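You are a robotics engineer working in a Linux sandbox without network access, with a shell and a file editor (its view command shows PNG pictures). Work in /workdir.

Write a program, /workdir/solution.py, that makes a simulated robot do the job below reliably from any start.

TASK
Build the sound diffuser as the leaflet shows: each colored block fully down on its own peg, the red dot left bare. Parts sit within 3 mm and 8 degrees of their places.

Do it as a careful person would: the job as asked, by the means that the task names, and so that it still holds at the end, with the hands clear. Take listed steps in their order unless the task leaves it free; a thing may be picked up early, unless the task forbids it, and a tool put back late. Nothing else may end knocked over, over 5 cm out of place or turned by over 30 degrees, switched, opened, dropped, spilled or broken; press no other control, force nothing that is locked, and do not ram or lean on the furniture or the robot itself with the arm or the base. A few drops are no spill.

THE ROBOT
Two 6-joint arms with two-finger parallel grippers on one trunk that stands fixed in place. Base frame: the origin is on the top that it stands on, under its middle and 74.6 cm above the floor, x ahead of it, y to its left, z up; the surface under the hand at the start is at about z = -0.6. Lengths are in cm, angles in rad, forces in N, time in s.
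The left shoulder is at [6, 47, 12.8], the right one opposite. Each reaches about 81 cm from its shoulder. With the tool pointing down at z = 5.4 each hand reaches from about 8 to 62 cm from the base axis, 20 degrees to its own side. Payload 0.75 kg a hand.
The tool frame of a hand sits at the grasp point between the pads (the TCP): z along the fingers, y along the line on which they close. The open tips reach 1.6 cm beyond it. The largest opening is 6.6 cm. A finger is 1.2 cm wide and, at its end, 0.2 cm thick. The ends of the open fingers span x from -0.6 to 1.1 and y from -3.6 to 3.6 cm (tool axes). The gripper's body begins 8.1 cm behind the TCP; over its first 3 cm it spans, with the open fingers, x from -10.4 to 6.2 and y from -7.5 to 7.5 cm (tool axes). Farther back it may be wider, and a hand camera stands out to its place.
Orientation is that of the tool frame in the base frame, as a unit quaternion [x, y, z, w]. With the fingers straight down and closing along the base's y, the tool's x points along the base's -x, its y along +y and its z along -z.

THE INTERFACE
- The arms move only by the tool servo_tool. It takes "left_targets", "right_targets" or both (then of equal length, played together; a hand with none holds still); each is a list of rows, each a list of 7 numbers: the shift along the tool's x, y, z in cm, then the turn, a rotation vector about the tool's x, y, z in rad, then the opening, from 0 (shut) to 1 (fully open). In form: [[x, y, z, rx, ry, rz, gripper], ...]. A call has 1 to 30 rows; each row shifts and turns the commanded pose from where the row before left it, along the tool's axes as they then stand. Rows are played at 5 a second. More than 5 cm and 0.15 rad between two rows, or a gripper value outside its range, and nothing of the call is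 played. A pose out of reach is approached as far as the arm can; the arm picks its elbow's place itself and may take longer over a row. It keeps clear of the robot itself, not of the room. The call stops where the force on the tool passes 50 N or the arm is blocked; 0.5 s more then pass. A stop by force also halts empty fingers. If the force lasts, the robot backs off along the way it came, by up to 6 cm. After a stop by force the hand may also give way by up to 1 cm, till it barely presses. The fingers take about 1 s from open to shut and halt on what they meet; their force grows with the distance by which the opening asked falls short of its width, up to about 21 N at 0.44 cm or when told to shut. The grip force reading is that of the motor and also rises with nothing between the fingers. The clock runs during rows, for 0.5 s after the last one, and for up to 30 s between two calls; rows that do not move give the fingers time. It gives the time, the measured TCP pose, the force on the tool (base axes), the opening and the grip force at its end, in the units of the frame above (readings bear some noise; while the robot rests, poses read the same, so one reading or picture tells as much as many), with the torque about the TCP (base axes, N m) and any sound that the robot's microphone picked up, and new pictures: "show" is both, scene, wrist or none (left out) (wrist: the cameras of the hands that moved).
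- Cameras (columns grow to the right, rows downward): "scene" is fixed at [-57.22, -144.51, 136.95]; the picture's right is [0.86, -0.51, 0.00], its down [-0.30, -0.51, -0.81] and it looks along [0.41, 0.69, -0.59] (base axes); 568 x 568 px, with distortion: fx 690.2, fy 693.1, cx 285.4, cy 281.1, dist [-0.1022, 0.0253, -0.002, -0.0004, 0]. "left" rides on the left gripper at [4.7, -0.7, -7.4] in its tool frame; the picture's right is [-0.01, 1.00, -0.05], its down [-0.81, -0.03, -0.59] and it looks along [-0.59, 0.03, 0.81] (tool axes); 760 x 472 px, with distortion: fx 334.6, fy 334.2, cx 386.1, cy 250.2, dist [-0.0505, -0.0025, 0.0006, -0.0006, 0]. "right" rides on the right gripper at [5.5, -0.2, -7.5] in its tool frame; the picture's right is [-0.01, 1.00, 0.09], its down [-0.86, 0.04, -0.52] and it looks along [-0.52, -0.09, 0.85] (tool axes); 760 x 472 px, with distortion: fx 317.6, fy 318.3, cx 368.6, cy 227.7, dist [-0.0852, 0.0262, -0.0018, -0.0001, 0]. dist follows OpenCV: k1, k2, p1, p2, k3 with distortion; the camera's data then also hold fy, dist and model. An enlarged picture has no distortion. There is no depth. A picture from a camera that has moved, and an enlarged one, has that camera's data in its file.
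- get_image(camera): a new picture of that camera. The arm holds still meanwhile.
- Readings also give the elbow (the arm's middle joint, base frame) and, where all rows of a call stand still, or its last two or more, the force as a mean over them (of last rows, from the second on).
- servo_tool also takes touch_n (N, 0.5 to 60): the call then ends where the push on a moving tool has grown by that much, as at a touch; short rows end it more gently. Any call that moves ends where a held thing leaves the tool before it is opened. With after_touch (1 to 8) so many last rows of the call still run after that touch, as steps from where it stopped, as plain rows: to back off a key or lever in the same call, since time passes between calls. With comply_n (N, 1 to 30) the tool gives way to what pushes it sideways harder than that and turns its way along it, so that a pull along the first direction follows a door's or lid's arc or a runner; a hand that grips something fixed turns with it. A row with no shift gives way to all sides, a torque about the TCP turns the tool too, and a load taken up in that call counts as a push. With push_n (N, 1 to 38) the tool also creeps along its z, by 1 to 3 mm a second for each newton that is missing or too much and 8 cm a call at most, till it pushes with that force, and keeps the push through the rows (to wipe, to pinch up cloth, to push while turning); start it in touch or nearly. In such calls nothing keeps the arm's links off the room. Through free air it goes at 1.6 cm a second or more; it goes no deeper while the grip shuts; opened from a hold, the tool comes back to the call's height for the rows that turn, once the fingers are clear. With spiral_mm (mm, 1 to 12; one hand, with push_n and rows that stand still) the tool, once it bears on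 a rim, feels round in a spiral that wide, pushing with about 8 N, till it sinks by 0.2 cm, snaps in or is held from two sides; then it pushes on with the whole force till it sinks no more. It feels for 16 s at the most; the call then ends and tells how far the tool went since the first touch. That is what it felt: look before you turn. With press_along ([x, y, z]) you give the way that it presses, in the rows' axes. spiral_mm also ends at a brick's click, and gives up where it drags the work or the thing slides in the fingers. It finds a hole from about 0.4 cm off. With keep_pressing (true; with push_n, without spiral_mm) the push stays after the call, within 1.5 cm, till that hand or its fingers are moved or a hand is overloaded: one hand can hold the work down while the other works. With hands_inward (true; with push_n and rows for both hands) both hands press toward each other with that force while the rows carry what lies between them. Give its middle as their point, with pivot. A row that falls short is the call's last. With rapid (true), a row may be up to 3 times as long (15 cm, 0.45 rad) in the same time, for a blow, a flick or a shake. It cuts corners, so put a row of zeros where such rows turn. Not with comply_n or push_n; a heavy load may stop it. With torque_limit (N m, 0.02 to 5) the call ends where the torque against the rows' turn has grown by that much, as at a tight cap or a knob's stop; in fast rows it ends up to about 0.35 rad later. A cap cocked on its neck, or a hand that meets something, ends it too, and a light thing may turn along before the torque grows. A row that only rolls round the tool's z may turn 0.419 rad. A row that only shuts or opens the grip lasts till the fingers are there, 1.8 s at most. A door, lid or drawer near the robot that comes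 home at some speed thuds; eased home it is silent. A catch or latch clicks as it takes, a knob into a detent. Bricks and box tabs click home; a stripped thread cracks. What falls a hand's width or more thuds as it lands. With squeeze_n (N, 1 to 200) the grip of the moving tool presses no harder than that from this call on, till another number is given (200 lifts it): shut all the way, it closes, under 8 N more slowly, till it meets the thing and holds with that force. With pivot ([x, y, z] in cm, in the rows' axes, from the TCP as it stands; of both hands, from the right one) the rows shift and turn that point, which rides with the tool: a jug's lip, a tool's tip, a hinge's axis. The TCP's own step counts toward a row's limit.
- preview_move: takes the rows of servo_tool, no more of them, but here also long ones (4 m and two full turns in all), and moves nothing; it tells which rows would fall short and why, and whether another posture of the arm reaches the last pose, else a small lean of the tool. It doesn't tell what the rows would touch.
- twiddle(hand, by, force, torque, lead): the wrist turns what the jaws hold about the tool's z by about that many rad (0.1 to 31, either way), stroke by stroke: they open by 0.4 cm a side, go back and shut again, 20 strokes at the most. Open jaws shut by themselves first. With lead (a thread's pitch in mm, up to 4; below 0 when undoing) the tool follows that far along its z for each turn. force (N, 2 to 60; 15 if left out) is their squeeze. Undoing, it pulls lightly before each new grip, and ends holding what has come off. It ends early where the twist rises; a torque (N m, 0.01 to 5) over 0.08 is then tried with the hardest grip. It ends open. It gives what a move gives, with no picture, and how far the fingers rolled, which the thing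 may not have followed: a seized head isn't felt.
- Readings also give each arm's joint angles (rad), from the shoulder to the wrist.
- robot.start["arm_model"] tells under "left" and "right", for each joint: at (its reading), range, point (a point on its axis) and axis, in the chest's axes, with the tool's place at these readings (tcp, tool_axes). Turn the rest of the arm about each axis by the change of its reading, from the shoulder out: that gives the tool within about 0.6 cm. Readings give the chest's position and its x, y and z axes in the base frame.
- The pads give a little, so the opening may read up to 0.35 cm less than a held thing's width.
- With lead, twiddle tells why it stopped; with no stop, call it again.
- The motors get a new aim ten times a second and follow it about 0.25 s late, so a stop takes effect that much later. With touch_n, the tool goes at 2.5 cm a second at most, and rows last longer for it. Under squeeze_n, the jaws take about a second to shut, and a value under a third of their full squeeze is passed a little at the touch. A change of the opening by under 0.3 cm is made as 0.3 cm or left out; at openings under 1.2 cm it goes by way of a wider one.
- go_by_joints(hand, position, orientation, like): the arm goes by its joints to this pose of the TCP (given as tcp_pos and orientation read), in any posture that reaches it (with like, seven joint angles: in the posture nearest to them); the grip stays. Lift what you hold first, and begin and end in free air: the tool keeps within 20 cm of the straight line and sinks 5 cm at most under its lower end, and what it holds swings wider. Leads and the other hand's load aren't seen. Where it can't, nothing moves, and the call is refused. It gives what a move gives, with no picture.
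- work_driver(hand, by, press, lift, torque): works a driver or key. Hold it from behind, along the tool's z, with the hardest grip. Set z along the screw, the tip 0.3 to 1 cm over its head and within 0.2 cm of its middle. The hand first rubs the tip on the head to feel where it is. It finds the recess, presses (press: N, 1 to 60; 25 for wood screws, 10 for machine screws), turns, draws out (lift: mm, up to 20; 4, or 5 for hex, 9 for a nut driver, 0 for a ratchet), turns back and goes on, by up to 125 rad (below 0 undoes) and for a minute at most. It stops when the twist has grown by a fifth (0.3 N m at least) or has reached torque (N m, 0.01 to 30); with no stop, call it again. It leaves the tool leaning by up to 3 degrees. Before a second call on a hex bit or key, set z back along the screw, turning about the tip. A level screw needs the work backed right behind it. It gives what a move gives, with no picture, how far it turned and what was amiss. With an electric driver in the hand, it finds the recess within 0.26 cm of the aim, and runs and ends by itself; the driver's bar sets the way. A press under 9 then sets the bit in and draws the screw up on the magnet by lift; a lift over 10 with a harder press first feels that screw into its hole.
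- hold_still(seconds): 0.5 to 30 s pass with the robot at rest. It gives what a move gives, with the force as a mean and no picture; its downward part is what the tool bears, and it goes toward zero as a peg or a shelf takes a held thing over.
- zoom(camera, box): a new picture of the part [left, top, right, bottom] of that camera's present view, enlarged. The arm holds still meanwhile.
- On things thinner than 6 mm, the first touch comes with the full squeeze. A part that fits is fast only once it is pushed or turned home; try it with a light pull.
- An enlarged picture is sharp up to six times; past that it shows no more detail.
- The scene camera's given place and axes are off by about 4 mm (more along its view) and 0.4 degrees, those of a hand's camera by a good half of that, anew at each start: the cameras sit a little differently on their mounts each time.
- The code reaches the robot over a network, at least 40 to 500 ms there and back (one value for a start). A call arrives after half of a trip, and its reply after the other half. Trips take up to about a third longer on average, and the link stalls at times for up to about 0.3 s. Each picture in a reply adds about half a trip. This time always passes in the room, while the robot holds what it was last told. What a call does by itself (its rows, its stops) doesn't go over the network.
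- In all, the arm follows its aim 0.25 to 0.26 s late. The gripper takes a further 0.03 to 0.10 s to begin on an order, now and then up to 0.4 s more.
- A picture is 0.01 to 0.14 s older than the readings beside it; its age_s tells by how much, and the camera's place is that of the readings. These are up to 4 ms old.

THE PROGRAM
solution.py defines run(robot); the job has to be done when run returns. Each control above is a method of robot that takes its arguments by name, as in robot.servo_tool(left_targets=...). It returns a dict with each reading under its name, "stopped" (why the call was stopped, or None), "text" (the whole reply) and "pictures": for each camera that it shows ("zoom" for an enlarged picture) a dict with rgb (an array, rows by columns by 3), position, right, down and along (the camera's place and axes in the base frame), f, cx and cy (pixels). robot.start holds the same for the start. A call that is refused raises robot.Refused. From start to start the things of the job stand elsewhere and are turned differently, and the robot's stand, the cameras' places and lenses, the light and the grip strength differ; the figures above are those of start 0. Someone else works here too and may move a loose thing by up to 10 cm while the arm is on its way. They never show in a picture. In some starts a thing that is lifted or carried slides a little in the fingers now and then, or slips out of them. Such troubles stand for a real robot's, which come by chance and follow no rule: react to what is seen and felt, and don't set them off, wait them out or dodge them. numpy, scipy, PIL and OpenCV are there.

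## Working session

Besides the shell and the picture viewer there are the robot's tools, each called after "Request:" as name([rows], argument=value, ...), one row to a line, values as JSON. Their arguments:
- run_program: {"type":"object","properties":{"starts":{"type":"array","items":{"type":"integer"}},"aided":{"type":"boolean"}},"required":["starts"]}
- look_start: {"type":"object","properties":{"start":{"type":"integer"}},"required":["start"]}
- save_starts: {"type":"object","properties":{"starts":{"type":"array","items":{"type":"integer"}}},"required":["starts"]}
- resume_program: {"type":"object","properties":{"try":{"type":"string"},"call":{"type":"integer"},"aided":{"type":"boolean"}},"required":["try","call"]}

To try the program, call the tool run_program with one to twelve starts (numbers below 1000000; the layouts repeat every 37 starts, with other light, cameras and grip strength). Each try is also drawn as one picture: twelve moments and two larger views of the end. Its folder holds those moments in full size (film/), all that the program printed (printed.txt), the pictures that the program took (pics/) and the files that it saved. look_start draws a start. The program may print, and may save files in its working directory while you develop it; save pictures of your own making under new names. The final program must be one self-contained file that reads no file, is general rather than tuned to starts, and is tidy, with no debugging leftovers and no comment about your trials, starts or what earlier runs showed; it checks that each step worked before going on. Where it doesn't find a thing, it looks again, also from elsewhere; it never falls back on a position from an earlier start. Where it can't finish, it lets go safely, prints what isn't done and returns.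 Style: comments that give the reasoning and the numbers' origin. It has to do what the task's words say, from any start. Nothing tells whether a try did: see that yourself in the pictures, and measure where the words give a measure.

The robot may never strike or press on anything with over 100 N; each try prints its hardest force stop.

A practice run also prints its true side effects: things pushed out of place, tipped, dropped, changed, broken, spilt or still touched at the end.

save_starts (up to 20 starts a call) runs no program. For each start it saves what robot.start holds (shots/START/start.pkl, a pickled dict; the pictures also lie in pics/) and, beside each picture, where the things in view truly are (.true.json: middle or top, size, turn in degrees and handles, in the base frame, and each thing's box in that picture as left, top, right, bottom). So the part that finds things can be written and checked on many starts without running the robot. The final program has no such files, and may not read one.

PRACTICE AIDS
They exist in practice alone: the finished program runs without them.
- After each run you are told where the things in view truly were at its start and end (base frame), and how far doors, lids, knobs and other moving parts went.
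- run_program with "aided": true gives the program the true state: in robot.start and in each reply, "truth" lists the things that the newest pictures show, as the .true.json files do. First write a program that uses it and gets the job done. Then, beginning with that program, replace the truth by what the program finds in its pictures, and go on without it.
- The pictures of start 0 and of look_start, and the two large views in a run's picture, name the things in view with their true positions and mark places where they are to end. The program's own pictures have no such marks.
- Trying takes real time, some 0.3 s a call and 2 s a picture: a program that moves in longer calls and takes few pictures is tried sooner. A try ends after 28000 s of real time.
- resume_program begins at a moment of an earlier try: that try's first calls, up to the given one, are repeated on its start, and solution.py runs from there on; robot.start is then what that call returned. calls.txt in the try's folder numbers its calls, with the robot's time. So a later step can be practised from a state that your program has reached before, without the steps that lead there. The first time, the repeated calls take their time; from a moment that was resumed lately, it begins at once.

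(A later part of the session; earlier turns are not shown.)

```bash
cd /workdir && wc -l src/*.py && cat src/70_job.py
```

```text
     9 src/00_head.py
    53 src/10_geometry.py
   185 src/20_shapes.py
   282 src/30_view.py
   159 src/35_fit.py
   187 src/40_find.py
   176 src/45_survey.py
   201 src/47_track.py
   207 src/50_arm.py
   218 src/55_room.py
   190 src/60_plan.py
   365 src/70_job.py
   105 src/90_debug.py
  2337 total
# ---------------------------------------------------------------- the job

# Points of the table that each hand looks at in turn. The views overlap and cover all that the arms reach.
SURVEY = ([(54, 38), (36, 40), (14, 38), (6, 16), (18, 22), (20, 6), (32, 18), (38, 8), (50, 20)],
          [(60, -16), (46, -18), (30, -20), (10, -20), (10, -4), (30, -4), (46, -4), (62, 0)])
SEARCH = list(itertools.product((16, 46), (-20, 8, 36)))     # where to look for a block that has gone missing


class GiveUp(Exception):
    """The job cannot be carried further."""


class Job:
    def __init__(self, robot):
        self.arms = [Arm(robot, side) for side in ("left", "right")]
        self.world, self.plan = None, {}
        self.focus = np.zeros(3)       # where the work was last going on
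        self.aim = None                # the tool pose that the present step leads to

    # ---- looking

    def survey(self):
        """Map the table and read the leaflet, looking again from other places if either fails."""
        def swing_to(T):
            stopped = arm.drive.follow(swing(arm.linkage, arm.drive.reading, T))
            if stopped:           # a picture from where the hand has got to serves as well
                print("While looking round:", stopped)

        for arm in self.arms:
            swing_to(arm.above(arm.tool, arm.rest[2, 3]))
            swing_to(arm.rest)
        views = []
        for aside in ((0, 0), (5, -4), (-4, 5)):
            for arm, targets in zip(self.arms, SURVEY):
                own = []
                for target in targets:
                    swing_to(arm.viewpoint(np.add(target, aside)))
                    own.append(arm.eye.view())
                swing_to(arm.rest)
                if arm.eye.white is None:
                    arm.eye.set_up(own)
                for view in own:
                    view.prepare()
                views += own
            world, placed = map_table(views)
            leaflet = world and read_leaflet(world, placed)
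            if leaflet:
                self.world, (self.plan, sheet) = world, leaflet
                world.fixtures = [sheet] + STANDS + walls(world, sheet)
                world.clutter = map_clutter(world, placed)
                return
        raise GiveUp("the leaflet's chart could not be read" if world else "the panel was not found")

    def look(self, arm):
        """Take a picture, and fit to it the block in the hand, the hand's pose and the things around."""
        view = arm.eye.view()
        view.prepare()
        if self.has_lost_block(arm):
            raise Mishap("the block is no longer in the fingers")
        if arm.load:
            share, hold = fit_hold(view, arm.load.kind, arm.hold, self.world.scale)
            arm.hold_is_sure = share > 0.5
            if arm.hold_is_sure:
                arm.hold = hold
            arm.load.T = view.tool @ arm.hold
        locate(self.world, view, ((1.2, 0), (1.2, 2), (2, 0)))
        if arm.load:
            arm.load.T = view.tool @ arm.hold
        return view

    def confirm(self, view, bodies):
        """Things that are where they should be show over 75 % of their edges; moved ones show under half."""
        # Any other block that has clearly gone from its place may now stand in the way.
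        others = [([block], 0.2) for block in self.world.in_state("loose") if not self.world.setbacks]
        for group, least in [(bodies, 0.55)] + others:
            count, share = agreement(self.world, view, group)
            if count > 20 and share < least:
                self.focus = group[0].T[:3, 3]
                raise Mishap(f"{group[0].name} is not where it was")

    def look_at(self, target, merit):
        """Look from the best camera place by merit(places). A hand that holds a block does the looking itself."""
        arms = [arm for arm in self.arms if arm.load] or self.arms
        _, T, arm = max(((*arm.vantage(self.world, target, merit), arm) for arm in arms),
                        key=lambda option: option[0] - 0.2 * option[2].resting)
        if T is None:
            return []
        self.use(arm)
        arm.travel(self.world, T)
        if not arm.load:
            arm.drive.set_opening(FULL_OPENING)
        return [self.look(arm)]

    def take_stock(self):
        """Find out anew where things are: round the last place of work and, while any is missing, farther off."""
        def novelty(cameras):
            apart = [norm(cameras - view.camera[:3, 3], axis=1) for view in views[-5:]]
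            return np.min([np.full(len(cameras), 25)] + apart, axis=0) / 25 + unit(cameras - target)[:, 2]

        world, views = self.world, []
        for arm in self.arms:
            self.has_lost_block(arm)
        farther = sorted(SEARCH, key=lambda place: norm(place - self.focus[:2]))
        for place in [self.focus, self.focus, world.panel.T[:3, 3]] + farther:
            target, earlier = np.r_[place[:2], world.table + 3], len(views)
            for _ in range(3):
                views += self.look_at(target, novelty)
            if len(views) > earlier:
                check_panel(world, views[earlier:])
                revise(world, views[-6:], target, self.plan)
                self.recheck_seats(views[earlier:])
                if not any(world.missing(colour) for colour in COUNT):
                    break
        for block in world.in_state("askew"):
            for _ in range(3):
                if not block.hole_known:
                    target = block.middle(world.scale)
                    views += self.look_at(target, lambda cameras: 4 * end_in_sight(world, block, cameras) + novelty(cameras))
                    find_hole(world, views[-6:], block)

    def recheck_seats(self, views):
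        """Later work may have tilted a block on its peg. One that shows well enough and can be got at is pressed again."""
        world = self.world
        for block in world.in_state("seated"):
            before = block.T
            fit_on_peg(world, views, block)
            (count, share), (aside, high) = edges_found(views, [block], world.bodies(), world.scale), seating_error(world, block)
            wrong = count > 35 and share > 0.8 and max(aside, high - 0.05) > leeway(block) + 0.04
            if wrong and pressing_pose(world, self.arms, block)[0]:
                block.state = "proud"
            else:
                block.T = before

    # ---- handling

    def use(self, arm):
        """The arms work in turn: the other one gets out of the way."""
        for other in self.arms:
            if other is not arm and not other.resting:
                other.travel(self.world, other.rest)

    def has_lost_block(self, arm):
        """The jaws shut further once a block has slipped out. Where it went, only pictures can tell."""
        width = BLOCK * self.world.scale
        lost = arm.load is not None and arm.drive.width < width - 0.7
        if lost:
            self.world.blocks.remove(arm.load)
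            self.focus, arm.load = arm.tool[:3, 3], None
            arm.drive.set_opening(width + FINGER_GAP)
        return lost

    def take(self, move):
        arm, block, world = move.arm, move.block, self.world
        turn, self.focus = inverse(block.T) @ move.start, block.middle(world.scale)
        # The hand comes down in the plane of its jaws.
        way = unit(UP - move.start[2, 1] * move.start[:3, 1])

        def grasp(rise=0.0):
            return shift(*rise * way) @ block.T @ turn @ inverse(move.hold)

        self.aim = grasp()
        self.use(arm)
        # Things may have been moved: look from above the tallest of them, and again from just over the block.
        arm.travel(world, arm.above(grasp(3.5), max(grasp(7)[2, 3], world.table + 15)))
        opening = opening_for(move.hold, world.scale) - block.hemmed_in * FINGER_GAP / 2
        arm.drive.set_opening(opening)
        self.confirm(self.look(arm), [block])
        arm.settle(grasp(3.5), 0.4)
        self.confirm(self.look(arm), [block])
        arm.settle(grasp(3.5), 0.2)
        arm.settle(grasp(), 0.2)
        arm.drive.set_opening(0)
        # The pads give by up to 0.35 cm. Across its short axis a cream block is 0.5 cm narrower.
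        if not BLOCK * world.scale - 0.42 < arm.drive.width < opening - 0.4:
            arm.drive.set_opening(opening)
            world.blocks.remove(block)
            raise Mishap(f"the fingers have not got hold of {block.name}")
        arm.load, arm.hold = block, inverse(arm.tool) @ block.T @ turn
        block.state, block.hemmed_in = "held", False
        arm.go(shift(*1.5 * way) @ arm.tool)
        self.look(arm)

    def let_go(self, arm, T, cell=None):
        block, arm.load = arm.load, None
        block.T, block.cell, block.state = T, cell, "proud" if cell else "loose" if T[2, 2] > 0.95 else "askew"
        arm.drive.set_opening(opening_for(arm.hold, self.world.scale))
        arm.go(shift(z=3.5) @ arm.tool)

    def set_down(self, move):
        """Put the held block on the table."""
        arm = move.arm
        arm.travel(self.world, shift(z=2.5) @ move.goal @ inverse(arm.hold))
        # The last aim lies a little too low, so that the block surely bears on the table when it is let go.
        for rise in (0.8, -0.25):
            self.look(arm)
            if has_slid(move):
                return
            try:
                arm.go(shift(z=rise) @ move.goal @ inverse(arm.hold), speed=3.0)
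            except Mishap:        # it has touched down early
                break
        self.let_go(arm, move.goal)

    def offset(self, move):
        """How the held block lies against its seat, from a new picture."""
        world = self.world
        self.confirm(self.look(move.arm), [world.panel] + world.in_state("seated"))
        return difference(move.block.T, world.seat(move.cell, move.goal))

    def line_up(self, move, rise):
        """Bring the held block to that height over its seat, by pictures that show both. False if it has slid."""
        arm, world = move.arm, self.world
        for _ in range(5):
            arm.settle(shift(z=rise) @ world.seat(move.cell, move.goal) @ inverse(arm.hold), 0.08, speed=5.0)
            off = self.offset(move) - np.r_[rise * UP, 0, 0, 0]
            if has_slid(move):
                return False
            # The peg's chamfer takes up about 2.5 mm; half of that is left for the way down.
            if norm(off[:2]) < 0.13 and abs(off[2]) < 0.35 and norm(off[3:]) < 0.025:
                break
        if norm(off[:2]) > 0.25 or norm(off[3:]) > 0.05:
            raise Mishap("the block could not be lined up")
        return True

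    def insert(self, move):
        """Push the held block home on its peg."""
        arm, world = move.arm, self.world
        entry, peg = entry_height(world, move.cell), PEG_HEIGHT * world.scale

        def tool_at(rise):
            return shift(z=rise) @ world.seat(move.cell, move.goal) @ inverse(arm.hold)

        arm.travel(world, tool_at(entry + 1))
        self.offset(move)
        # The gap to its neighbours is 3 mm, so it is lined up above each one's top.
        if has_slid(move) or not all(self.line_up(move, rise) for rise in np.arange(entry, peg + 2, -2.5 * world.scale)):
            return
        for _ in range(3):
            if not self.line_up(move, peg + 0.6):
                return
            arm.go(tool_at(peg - 0.45), speed=2.5)
            self.look(arm)
            off = difference(move.block.T, world.seat(move.cell, move.goal))
            # Once the peg is in the hole there is no way back: the panel would come up with the block.
            if off[2] < peg - 0.25 or (norm(off[:2]) < 0.25 and norm(off[3:]) < 0.06):
                break
        else:
            raise Mishap("the hole has missed the peg")
        felt_home = arm.push_down(tool_at(0), 10, 24)
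        self.let_go(arm, world.seat(move.cell, move.goal), move.cell)
        self.check_seat(arm, move.block, felt_home)

    def press(self, block):
        """Press on the top of a block that the grip alone did not get home. A push fit takes 28 N at most."""
        world, self.focus = self.world, block.T[:3, 3]
        block.presses += 1
        arm, T = pressing_pose(world, self.arms, block)
        if not arm:
            raise Mishap(f"no hand can get at {block.name} to press it down")
        top = HEIGHT[block.kind] * world.scale * UP
        off = apply(block.T, top) - apply(world.seat(block.cell), top)
        self.aim = T
        self.use(arm)
        arm.drive.set_opening(0)
        arm.travel(world, shift(*off + 2 * UP) @ T)
        arm.settle(shift(*off + 0.4 * UP) @ T, 0.15, speed=3.0)
        felt_home = arm.push_down(T, 27, 33, off[:2])
        arm.go(shift(z=max(2, entry_height(world, block.cell) - top[2])) @ arm.tool)
        arm.drive.set_opening(FULL_OPENING)
        self.check_seat(arm, block, felt_home)

    def check_seat(self, arm, block, felt_home):
        """Measure how a block sits on its peg, and count it as seated if it is fully down and upright."""
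        world = self.world
        if not fit_on_peg(world, [self.look(arm)], block):
            world.blocks.remove(block)
            raise Mishap("the block has not stayed on its peg")
        aside, high = seating_error(world, block)
        # The picture gives the height only to about 1 mm, so a firm stop that the hand has felt counts as well.
        if max(aside, high - 0.05 * felt_home) < leeway(block):
            block.T, block.state, world.setbacks = world.seat(block.cell, block.T), "seated", []
        elif block.presses > 1 and high > 0.8 * PEG_HEIGHT:
            block.state, block.cell, block.presses, block.hole_known = "askew", None, 0, False
            raise Mishap("the block does not go onto its peg")
        else:
            place_block(world, block, self.plan)

    # ---- the whole

    def open_cells(self, colour):
        filled = [block.cell for block in self.world.in_state("seated")]
        return [cell for cell in PEG_CELLS if self.plan[cell] == colour and cell not in filled]

    def unfinished(self):
        """The colours that still have a peg to be filled, in the leaflet's order."""
        return [colour for colour in HEIGHT if self.open_cells(colour)]

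    def step(self):
        """Do the next thing: bring on the block in the hand, press one that stands proud, or fetch another."""
        world, colour = self.world, self.unfinished()[0]
        holder = next((arm for arm in self.arms if arm.load), None)
        blocks = [block for block in world.in_state("loose", "askew") if block.kind == colour]
        if holder:
            move = onward_move(world, holder, self.open_cells(colour) if holder.load.kind == colour else [])
        elif world.in_state("proud"):
            return self.press(world.in_state("proud")[0])
        elif blocks:
            move = next_move(world, self.arms, blocks, self.open_cells(colour))
        else:
            raise Mishap(f"one of the {colour} blocks is missing")
        if not move.arm:
            raise Mishap(f"there is no way to get any {colour} block to its peg")
        if not holder:
            self.take(move)
        if not has_slid(move):
            self.focus, self.aim = move.goal[:3, 3], move.goal @ inverse(move.hold)
            (self.insert if move.cell else self.set_down)(move)

    def build(self):
        self.survey()
        world, self.focus = self.world, self.world.panel.T[:3, 3]
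        in_doubt = any(world.missing(colour) for colour in COUNT)
        for _ in range(8 * len(PEG_CELLS)):
            try:
                self.aim = None
                if in_doubt or not self.unfinished():      # the finished work, too, is looked over once more
                    self.take_stock()
                if not self.unfinished():
                    return
                in_doubt = False
                self.step()
            except Mishap as mishap:
                in_doubt = True
                world.setbacks.append(self.aim)
                if len(world.setbacks) > 9:
                    raise GiveUp(mishap) from None
                print("Looking again:", mishap)
        raise GiveUp("too many steps were needed")

    def withdraw(self):
        """Put down what is still held, and take both hands away."""
        for arm in self.arms:
            for _ in range(4):
                try:
                    if arm.load and not self.has_lost_block(arm):
                        move = onward_move(self.world, arm, [])
                        if move.arm:
                            self.set_down(move)
                    elif not arm.resting:
                        arm.travel(self.world, arm.rest)
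                except Mishap as mishap:
                    print("While withdrawing:", mishap)


def run(robot):
    job = Job(robot)
    try:
        job.build()
        print("The diffuser is built.")
    except (GiveUp, robot.Refused) as reason:
        print("Not finished:", reason)
        for colour in job.unfinished() if job.world else COUNT:
            print(f"Not every {colour} block is down on its peg.")
    if job.world:
        job.withdraw()
```

```bash
cd /workdir && cat src/50_arm.py src/47_track.py
```

```text
# ---------------------------------------------------------------- the arms

class Linkage:
    """Closed-form kinematics of one arm, with the lengths and ranges of its arm_model.

    Joints: waist azimuth, upper arm from the vertical, elbow bend, forearm roll, wrist bend, tool roll.
    """

    def __init__(self, model, chest):
        point, at = np.array(model["point"]), model["at"]
        self.shoulder = point[1] + chest
        upper, fore = point[3] - point[1], point[5] - point[3]
        self.upper, self.fore, self.hand = norm(upper), norm(fore), norm(model["tcp"] - point[5])
        # The upper arm is cranked, so its line is offset against the shoulder and elbow readings.
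        self.crank = at[3] - np.arccos(unit(upper) @ unit(fore))
        self.limits = np.array(model["range"])[[0, 1, 3, 4, 5, 6]] + self.crank * np.c_[[0, 1, -1, 0, 0, 0]]
        # The upper arm stays over its own base plate. A straight elbow or wrist is singular, so both stay bent.
        self.limits[[1, 2, 4], 0] = -0.35, 0.15, 0.15

    def joints(self, T):
        """Joint angles for one tool pose or a stack of them (a straight elbow if out of reach)."""
        wrist = T[..., :3, 3] - self.hand * T[..., :3, 2] - self.shoulder
        span, a, b = norm(wrist, axis=-1), self.upper, self.fore
        waist = np.arctan2(wrist[..., 1], wrist[..., 0])
        elbow = np.arccos(np.clip((span ** 2 - a * a - b * b) / (2 * a * b), -1, 1))
        upper = np.arccos(wrist[..., 2] / span) - np.arctan2(b * np.sin(elbow), a + b * np.cos(elbow))
        forearm = Rotation.from_euler("ZY", np.stack([waist, upper + elbow], -1)).as_matrix()
        M = np.swapaxes(forearm, -1, -2) @ T[..., :3, :3]
        return np.stack([waist, upper, elbow, np.arctan2(M[..., 1, 2], M[..., 0, 2]),
                         np.arccos(np.clip(M[..., 2, 2], -1, 1)), np.arctan2(M[..., 2, 1], -M[..., 2, 0])], -1)

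    def _frames(self, q):
        steps = [pose(q[0] * UP, self.shoulder), pose((0, q[1], 0)), pose((0, q[2], 0), self.upper * UP),
                 pose(q[3] * UP, self.fore * UP), pose((0, q[4], 0)), pose(q[5] * UP, self.hand * UP)]
        return np.array(list(itertools.accumulate(steps, np.matmul)))

    def tool(self, q):
        return self._frames(q)[-1]

    def axes(self, q):
        """Each joint's axis, and a point on it."""
        frames = self._frames(q)
        return frames[np.arange(6), :3, [2, 1, 1, 2, 1, 2]], frames[:, :3, 3]

    def spine(self, T):
        """Points along the forearm and the outer half of the upper arm, for a stack of tool poses."""
        waist, upper = self.joints(T)[:, :2].T
        elbow = self.shoulder + self.upper * np.c_[np.sin(upper) * np.cos(waist), np.sin(upper) * np.sin(waist), np.cos(upper)]
        wrist = T[:, :3, 3] - self.hand * T[:, :3, 2]
        return np.hstack([np.linspace(wrist, elbow, 10, axis=1), np.linspace(elbow, self.shoulder, 9, axis=1)[:, 1:5]])

    def margin(self, T, offsets=0.0):
        """Angle by which the joint nearest to a limit stays inside it."""
        q = wrap(self.joints(T) - offsets)
        # The plate is narrow, and a wall may stand beside it: outwards, the crank may lean 0.17 rad (5 cm) at most.
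        sideways = 0.17 - (q[..., 1] - self.crank) * np.sin(q[..., 0]) * np.sign(self.shoulder[1])
        return np.minimum(np.minimum(q - self.limits[:, 0], self.limits[:, 1] - q).min(-1), sideways)


class Drive:
    """Moves one arm along tool poses as the motors read them, making up for joint friction.

    A joint sticks until its command leads it by a dead band, so whenever a joint has to reverse,
    its command is first thrown across that band.
    """

    STIFFNESS = np.array([45, 240, 210, 60, 32, 10]) * 100   # N cm/rad: the motors' torque against their lag

    def __init__(self, robot, side):
        self.robot, self.side = robot, side
        self.linkage = Linkage(robot.start["arm_model"][side], robot.start["chest position"])
        self.band = np.array([2.0, 14.0, 5.0, 1.5, 2.0, 2.0]) * 1e-3   # rad; first guess, refined in follow()
        self.heading = np.zeros(6)                                    # way each joint was last driven
        self.grip = 1.0
        self._read(robot.start)
        self._assume_free()

    def _read(self, reply):
        self.reply = reply
        self.reading = pose(Rotation.from_quat(reply[self.side + "_orientation"]).as_matrix(),
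                            reply[self.side + "_tcp_pos"])
        self.width, self.upthrust = reply[self.side + "_grip_width"], reply[self.side + "_force"][2]

    def _burden(self, q):
        """Each joint's friction against that at 45 cm reach. The shoulder's grows with the weight that it bears."""
        reach = self.linkage.upper * np.sin(q[1]) + self.linkage.fore * np.sin(q[1] + q[2])
        return np.array([1, reach / 45, 1, 1, 1, 1])

    def _free_lead(self, q):
        """By how much the commands lead the joints in free air: the dead band, and the shoulder's sag."""
        return self._burden(q) * (self.band * self.heading - (0, 0.009, 0, 0, 0, 0))

    def _assume_free(self):
        """The robot's own command can't be read, but in free air it follows from the reading."""
        q = self.linkage.joints(self.reading)
        self.command = self.linkage.tool(q + self._free_lead(q))

    def _strain(self):
        """By how much more the commands lead than they would in free air."""
        q = self.linkage.joints(self.reading)
        return wrap(self.linkage.joints(self.command) - q) - self._free_lead(q)

    def _send(self, commands, rest):
        """Play one command a row, then rest for some rows. Returns why the robot stopped early, or None."""
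        rows = []
        for command in commands:
            step = difference(command, self.command)
            parts = int(max(norm(step[:3]) / 4.9, norm(step[3:]) / 0.145)) + 1   # a row's limits
            for _ in range(parts):
                rows.append([*(step.reshape(2, 3) @ self.command[:3, :3] / parts).ravel().tolist(), self.grip])
                self.command = moved(self.command, step / parts)
        rows += [[0.0] * 6 + [self.grip]] * rest
        for i in range(0, len(rows), 30):
            self._read(self.robot.servo_tool(**{self.side + "_targets": rows[i:i + 30]}))
            if self.reply["stopped"]:
                # A stop puts the robot's command where the tool is.
                self.command, self.heading = self.reading, np.zeros(6)
                return self.reply["stopped"]
        return None

    def set_opening(self, opening):
        grip = float(np.clip(opening / FULL_OPENING, 0, 1))
        if grip != self.grip:
            self.grip = grip
            self._send([], 2)

    def follow(self, path):
        """Go through the readings, one a row. Returns what kept the arm from getting to the last, or None."""
        self._assume_free()
        start, heading = self.reading, self.heading.copy()
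        first = self.linkage.joints(start)
        extreme, commands = first.copy(), []
        for q in self.linkage.joints(np.array(path)):
            # The motors move in steps of 1.5 mrad, so a smaller reversal is not worth a throw.
            going = (abs(q - extreme) > 1.5e-3) | ((q - extreme) * self.heading > 0)
            self.heading[going], extreme[going] = np.sign(q - extreme)[going], q[going]
            commands.append(self.linkage.tool(q + self._free_lead(q)))
        stopped = self._send(commands, 1)
        if stopped:
            return stopped
        way, miss = difference(path[-1], start)[:3], difference(self.reading, path[-1])[:3]
        # Friction and sag leave a few millimetres, and 3 % of a long way. More means that something is in the way.
        landed = way[2] < 0 and miss[2] > 0.9 + 0.05 * norm(way) and self.upthrust > 0
        if landed or norm(miss) > 2.5 + 0.03 * norm(way):
            self.relax()
            return "the arm was held up"
        if norm(way) < 6:         # each joint that was clearly reversed has measured its dead band
            reversed_ = (self.heading * heading < 0) & (abs(extreme - first) > 4e-3)
            self.band = np.clip(self.band + 0.06 * reversed_ * np.clip(self._strain() * self.heading, -0.01, 0.01), 0, 0.025)
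        return None

    def _give(self):
        """How far each joint yields for each newton with which the finger tips press down."""
        axes, origins = self.linkage.axes(self.linkage.joints(self.reading))
        return -np.cross(axes, apply(self.reading, PADS) - origins)[:, 2] / self.STIFFNESS

    def bear_down(self, aim, force):
        """Press harder by that force, and steer towards the reading `aim`.

        Each joint is given its own share of the load. A command that merely lies lower would make
        the soft arm stretch out and drag the panel along.
        """
        q = self.linkage.joints(moved(self.reading, 0.6 * difference(aim, self.reading)))
        return self._send([self.linkage.tool(q + self._free_lead(q) + self._strain() + force * self._give())], 0)

    def pressing(self):
        """The downward force that the joints' strain amounts to; it is steadier than the force reading."""
        weighted = self._give() * self.STIFFNESS
        return self._strain() @ weighted / (self._give() @ weighted)

    def relax(self):
        """Take the load off, unless the robot has already given way by itself."""
        if self.pressing() < 25 or self.upthrust > 0.3 * self.pressing():
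            q = self.linkage.joints(self.reading)
            self._send([self.linkage.tool(q + self._free_lead(q) + share * self._strain()) for share in (0.6, 0.3, 0)], 0)


def easing(rows):
    """Fractions of the way, row by row, for a move that would take `rows` rows at its top speed."""
    n = int(np.ceil(rows + min(3 * rows, 2) + 1e-9))
    speed = np.minimum(np.minimum(np.arange(n) + 1.5, np.arange(n, 0, -1) - 0.4) / 2.5, 1)
    return np.cumsum(speed) / speed.sum()


def straight(A, B, speed=10.0):
    """Poses along the straight line from A to B; speed in cm/s at five rows a second."""
    step = difference(B, A)
    return [moved(A, f * step) for f in easing(max(norm(step[:3]) * 5 / speed, norm(step[3:]) / 0.12))]


def swing(linkage, A, B, turning=(0, 1), speed=17.0):
    """Poses from A to B round the shoulder. The tool turns on the given part of the way, within its joint's range."""
    def polar(T):
        q, out = linkage.joints(T), T[:3, 3] - linkage.shoulder
        azimuth = np.arctan2(out[1], out[0])
        return np.r_[azimuth, norm(out[:2]), out[2], T[:3, 2] @ pose(azimuth * UP)[:3, :3], q[5]]

    def at(v):
        z = unit(v[3:6])
        y = unit(np.cross(z, [-1, 0, 0]))
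        T = pose(v[0] * UP, linkage.shoulder) @ pose(np.c_[np.cross(y, z), y, z], (v[1], 0, v[2]))
        return T @ pose((v[6] - linkage.joints(T)[5]) * UP)

    a, b = polar(A), polar(B)
    turn = abs(b[6] - a[6]) + abs(b[0] - a[0]) / 2 + norm(b[3:6] - a[3:6])
    rows = max(norm(B[:3, 3] - A[:3, 3]) * 5 / speed, turn / 0.12 / np.ptp(turning))
    return [at(a + np.repeat([f, np.interp(f, turning, (0, 1))], (3, 4)) * (b - a)) for f in easing(rows)]
# ---------------------------------------------------------------- keeping track

def refit_block(views, kind, T, screens, scale, slack, spread, anchor):
    """Fit a block from the pose T. While edges stay unmatched, search by steps up to that spread about the anchor.

    Returns the share of its edges that was found, and its pose.
    """
    def fitted(guess):
        body = Body(kind, guess)
        fit_body(views, body, screens, scale, slack, (6, 4, 3, 2, 2))
        return edges_found(views, [body], screens, scale)[1], body.T

    best = fitted(T)
    for steps in np.outer((0.25, 1), spread):
        if best[0] < 0.85:
            guesses = stepped(T, anchor, np.random.default_rng(0).normal(0, steps, (3000, 6)))
            depths = [view.expected(screens, scale)[0] + 0.3 for view in views]
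            other = fitted(best_pose(views, SHAPES[kind], guesses, scale, steps / 4, anchor, depths)[1])
            best = other if other[0] > best[0] + 0.1 else best
    return best


def is_square(holds):
    """Whether the jaws lie flat on two sides of a block that has this pose, or these, in tool axes."""
    return holds[..., 1, 1] > np.cos(0.1)


def fit_hold(view, kind, hold, scale):
    """What refit_block() gives for the block in the fingers, in tool axes. It can slide and swing between the pads."""
    tool, view.tool = view.tool, np.eye(4)
    # The jaws centre a block, and mostly they square it up as well.
    squared = pose((0, np.arctan2(hold[0, 2], hold[2, 2]), 0), hold[:3, 3] * (1, 0, 1))
    fits = [refit_block([view], kind, start, [], scale, (0.3, 0.08, 0.3, twist, 0.05, twist),
                        (0.6, 0.03, 0.6, twist, 0.25, twist), apply(inverse(start), PADS))
            for start, twist in [(squared, 0.015)] + ([] if is_square(hold) else [(hold, 0.08)])]
    view.tool = tool
    return max(fits, key=lambda fit: fit[0])


def fit_on_peg(world, views, block):
    """Fit a block that was left on a peg, where it may stand proud or cocked. Returns whether it is there."""
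    share, block.T = refit_block(views, block.kind, world.seat(block.cell, block.T),
                                 [body for body in world.bodies() if body is not block], world.scale,
                                 (0.15, 0.15, 0.3, 0.02, 0.02, 0.04), (0.15, 0.15, 0.6, 0.12, 0.12, 0.05), UP)
    return share > 0.5


def seating_error(world, block):
    """How far the middle of a block on a peg lies beside and above its place. A lean counts even if a shift cancels it."""
    half = HEIGHT[block.kind] * world.scale / 2
    off = difference(block.T @ shift(z=half), world.seat(block.cell, block.T) @ shift(z=half))
    return max(norm(off[:2]), norm(off[3:5]) * max(half, 3)), off[2]


def leeway(block):
    """The seating error that is let pass: under half of the task's 3 mm, and more once pressing has been tried."""
    return 0.12 + 0.045 * block.presses


def place_block(world, block, plan):
    """Give a newly found block its state: upright on the table, caught on a peg meant for it, or askew."""
    block.state, block.cell = "askew", None
    if block.T[2, 2] > 0.99 and block.T[2, 3] < world.table + 0.6:
        block.T, block.state = pose(yaw_of(block.T) * UP, (*block.middle(world.scale)[:2], world.table)), "loose"
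    for cell in PEG_CELLS:
        off = difference(block.T, world.seat(cell, block.T))
        # Level with the peg's top, the hole has to be well over it; lower down, it must have found the peg.
        caught = norm(off[:2]) < 0.4 and abs(off[5]) < 0.2 or norm(off[:2]) < 1 and off[2] < 0.7 * PEG_HEIGHT
        if plan[cell] == block.kind and caught and off[2] < 1.5 * PEG_HEIGHT and norm(off[3:5]) < 0.3:
            block.state, block.cell = "proud", cell


def odd_places(world, views, scenes, colour, around):
    """Up to four points in space where the views agree on something of that colour that the world doesn't hold."""
    grid = np.moveaxis(np.mgrid[-20:21, -20:21, 1:18], 0, -1) + (*around[:2], world.table)
    votes = np.zeros(grid.shape[:3])
    for view, (depths, colours) in zip(views, scenes):
        known = np.zeros_like(view.edges)
        known[view.index(visible_edges(view, world.bodies(), world.bodies(), world.scale, spacing=3)[2])] = True
        # A thing is odd by its colour or, like cream on the table, by lying between edges that nothing explains.
        odd = ~grown(~grown(view.edges & ~grown(known, 4) & ~view.blind, 25), 24)
        odd |= ~np.take_along_axis(view.classes, colours[None], 0)[0]
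        at = view.index(view.project(grid))
        shown = ~view.blind[at] & (norm(grid - view.camera[:3, 3], axis=-1) < depths[at])
        votes += shown * np.where(view.classes[COLOURS.index(colour)], odd, -1)[at]
    votes = ndimage.uniform_filter(votes, 3) * (world.room(grid, world.bodies()) > 1)
    places = []
    while len(places) < 4 and votes.max() > 0.8:
        places.append(grid.reshape(-1, 3)[ndimage.gaussian_filter(np.maximum(votes, 0) ** 4, 1).argmax()])
        votes[norm(grid - places[-1], axis=-1) < 4.5] = 0
    return places


def stray_blocks(world, views, colour, around):
    """Blocks of that colour in any attitude, as they may lie after a fall, that roughly fit all the views."""
    shape, scale, random = SHAPES[colour], world.scale, np.random.default_rng(0)
    scenes = [view.expected(world.bodies(), scale) for view in views]
    half, depths = shape.boxes[0, 1] * scale, [scene[0] + 0.3 for scene in scenes]
    for place in odd_places(world, views, scenes, colour, around):
        anchors = random.normal(0, 0.6, (8000, 3)) + np.outer(random.uniform(1.5, 2 * half[2] - 1.5, 8000), UP)
        guesses = poses_through(Rotation.from_quat(random.normal(size=(8000, 4))), anchors, place)
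        lowest = guesses[:, 2, 3] + guesses[:, 2, 2] * half[2] - abs(guesses[:, 2, :3]) @ half
        guesses[:, 2, 3] += np.maximum(world.table - lowest, 0)
        yield Body(colour, best_pose(views, shape, guesses, scale, (0.4, 0.4, 0.6, 0.15, 0.15, 0.15), half * UP, depths, 5)[1])


def overlap(world, block, others):
    """How deep a block would reach into the table or into the other bodies."""
    points = apply(block.T, block.shape.spot_places[:, 0] * world.scale)
    points = np.vstack([points, (points + block.middle(world.scale)) / 2])
    depths = [-box_distance(points, body.T @ pose(at=body.shape.boxes[0, 0] * world.scale), body.shape.boxes[0, 1] * world.scale)
              for body in others]
    return max(np.max(depths), world.table - points[:, 2].min())


def find_missing(world, views, colour, around):
    """The best supported block of that colour that the world doesn't hold yet, or None."""
    flat = (block for view in views for lying in (False, True) for _, block in find_blocks(world, view, colour, lying))
    best, most = None, 12
    for candidates in (flat, stray_blocks(world, views, colour, around)):
        for block in candidates:
            fit_body(views, block, world.bodies(), world.scale, SLACK["askew"])
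            votes = support(world, views, block)
            if votes > most and overlap(world, block, world.bodies()) < 0.5:
                best, most = block, votes
        if best and edges_found(views, [best], world.bodies(), world.scale)[1] > 0.8:
            break
    return best


def find_hole(world, views, block):
    """Turn a block's pose so that its hole is where the views show it, or opposite an end that they show plain."""
    def turned(T, turn):
        return T @ pose(at=middle) @ pose(turn) @ pose(at=-middle)

    def hole_votes(T):
        facing_it = [view for view in views if unit(T[:3, 3] - view.camera[:3, 3]) @ T[:3, 2] > 0.3]
        count, share = edges_found(facing_it, [Body("hole", T)], others, world.scale, spacing=3)
        return count * (share - 0.3)

    middle, others = block.shape.boxes[0, 0] * world.scale, [body for body in world.bodies() if body is not block]
    options = []
    # A cream block is so nearly a cube that any of its axes may have been taken for the short one.
    for turn in np.pi / 2 * np.eye(3)[[2, 0, 1] if block.kind == "cream" else [2]]:
        body = Body(block.kind, turned(block.T, turn))
        fit_body(views, body, others, world.scale, SLACK["askew"])
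        share, ends = edges_found(views, [body], others, world.scale)[1], [body.T, turned(body.T, (0, np.pi, 0))]
        votes = [hole_votes(T) for T in ends]
        lead = votes[0] - votes[1]
        likely = 0.1 * (abs(body.T[2, 2]) > 0.99) - max(overlap(world, body, others) - 0.1, 0)
        options.append((share + likely + max(*votes, 0) / 30, ends[int(lead < 0)], abs(lead) > 3 and max(votes) > -2))
    _, block.T, block.hole_known = max(options, key=lambda option: option[0])


def end_in_sight(world, block, cameras):
    """How squarely each camera place faces an end of the block, where nothing stands between."""
    merits = []
    for way in (-1, 1):
        T, half = block.box(world.scale)
        end = apply(T, way * half * UP)
        sights = unit(cameras - end)
        lines = end + np.linspace(sights, 15 * sights, 15, axis=1)
        merits.append(way * sights @ T[:3, 2] * (world.room(lines, [b for b in world.bodies() if b is not block]).min(1) > 0.3))
    return np.max(merits, axis=0)


def check_panel(world, views):
    """Follow the panel if it has been moved, which someone may do by up to 10 cm."""
    def share():
        return edges_found(views, [world.panel] + world.in_state("seated"), world.bodies(), world.scale)

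    places, (count, before) = [body.T for body in world.bodies()], share()
    if count > 60 and before < 0.75:
        refind_panel(world, views, 12)
        if share()[1] > max(before + 0.1, 0.45):
            for view in views:
                locate(world, view)
        else:
            for body, T in zip(world.bodies(), places):
                body.T = T


def revise(world, views, around, plan):
    """Drop the blocks that fresh views don't show where they were, and look for all that are missing."""
    def doubtful(block):
        count, share = edges_found(views, [block], world.bodies(), world.scale)
        if block.state == "seated":        # its lower edges lie in dark gaps, and it doesn't come off by itself
            return count > 60 and share < 0.25
        return block.state != "held" and count > 20 and (share < 0.65 or support(world, views, block) < 0)

    doubted = [block for block in world.blocks if doubtful(block)]
    world.blocks = [block for block in world.blocks if block not in doubted]
    for colour in reversed(HEIGHT):
        while world.missing(colour) and (block := find_missing(world, views, colour, around)):
            find_hole(world, views, block)
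            place_block(world, block, plan)
            world.blocks.append(block)
    # Some were only hidden by a block that had fallen in front of them.
    for block in doubted:
        if world.missing(block.kind) and overlap(world, block, world.bodies()) < 0.5 and support(world, views, block) > -5:
            world.blocks.append(block)
```

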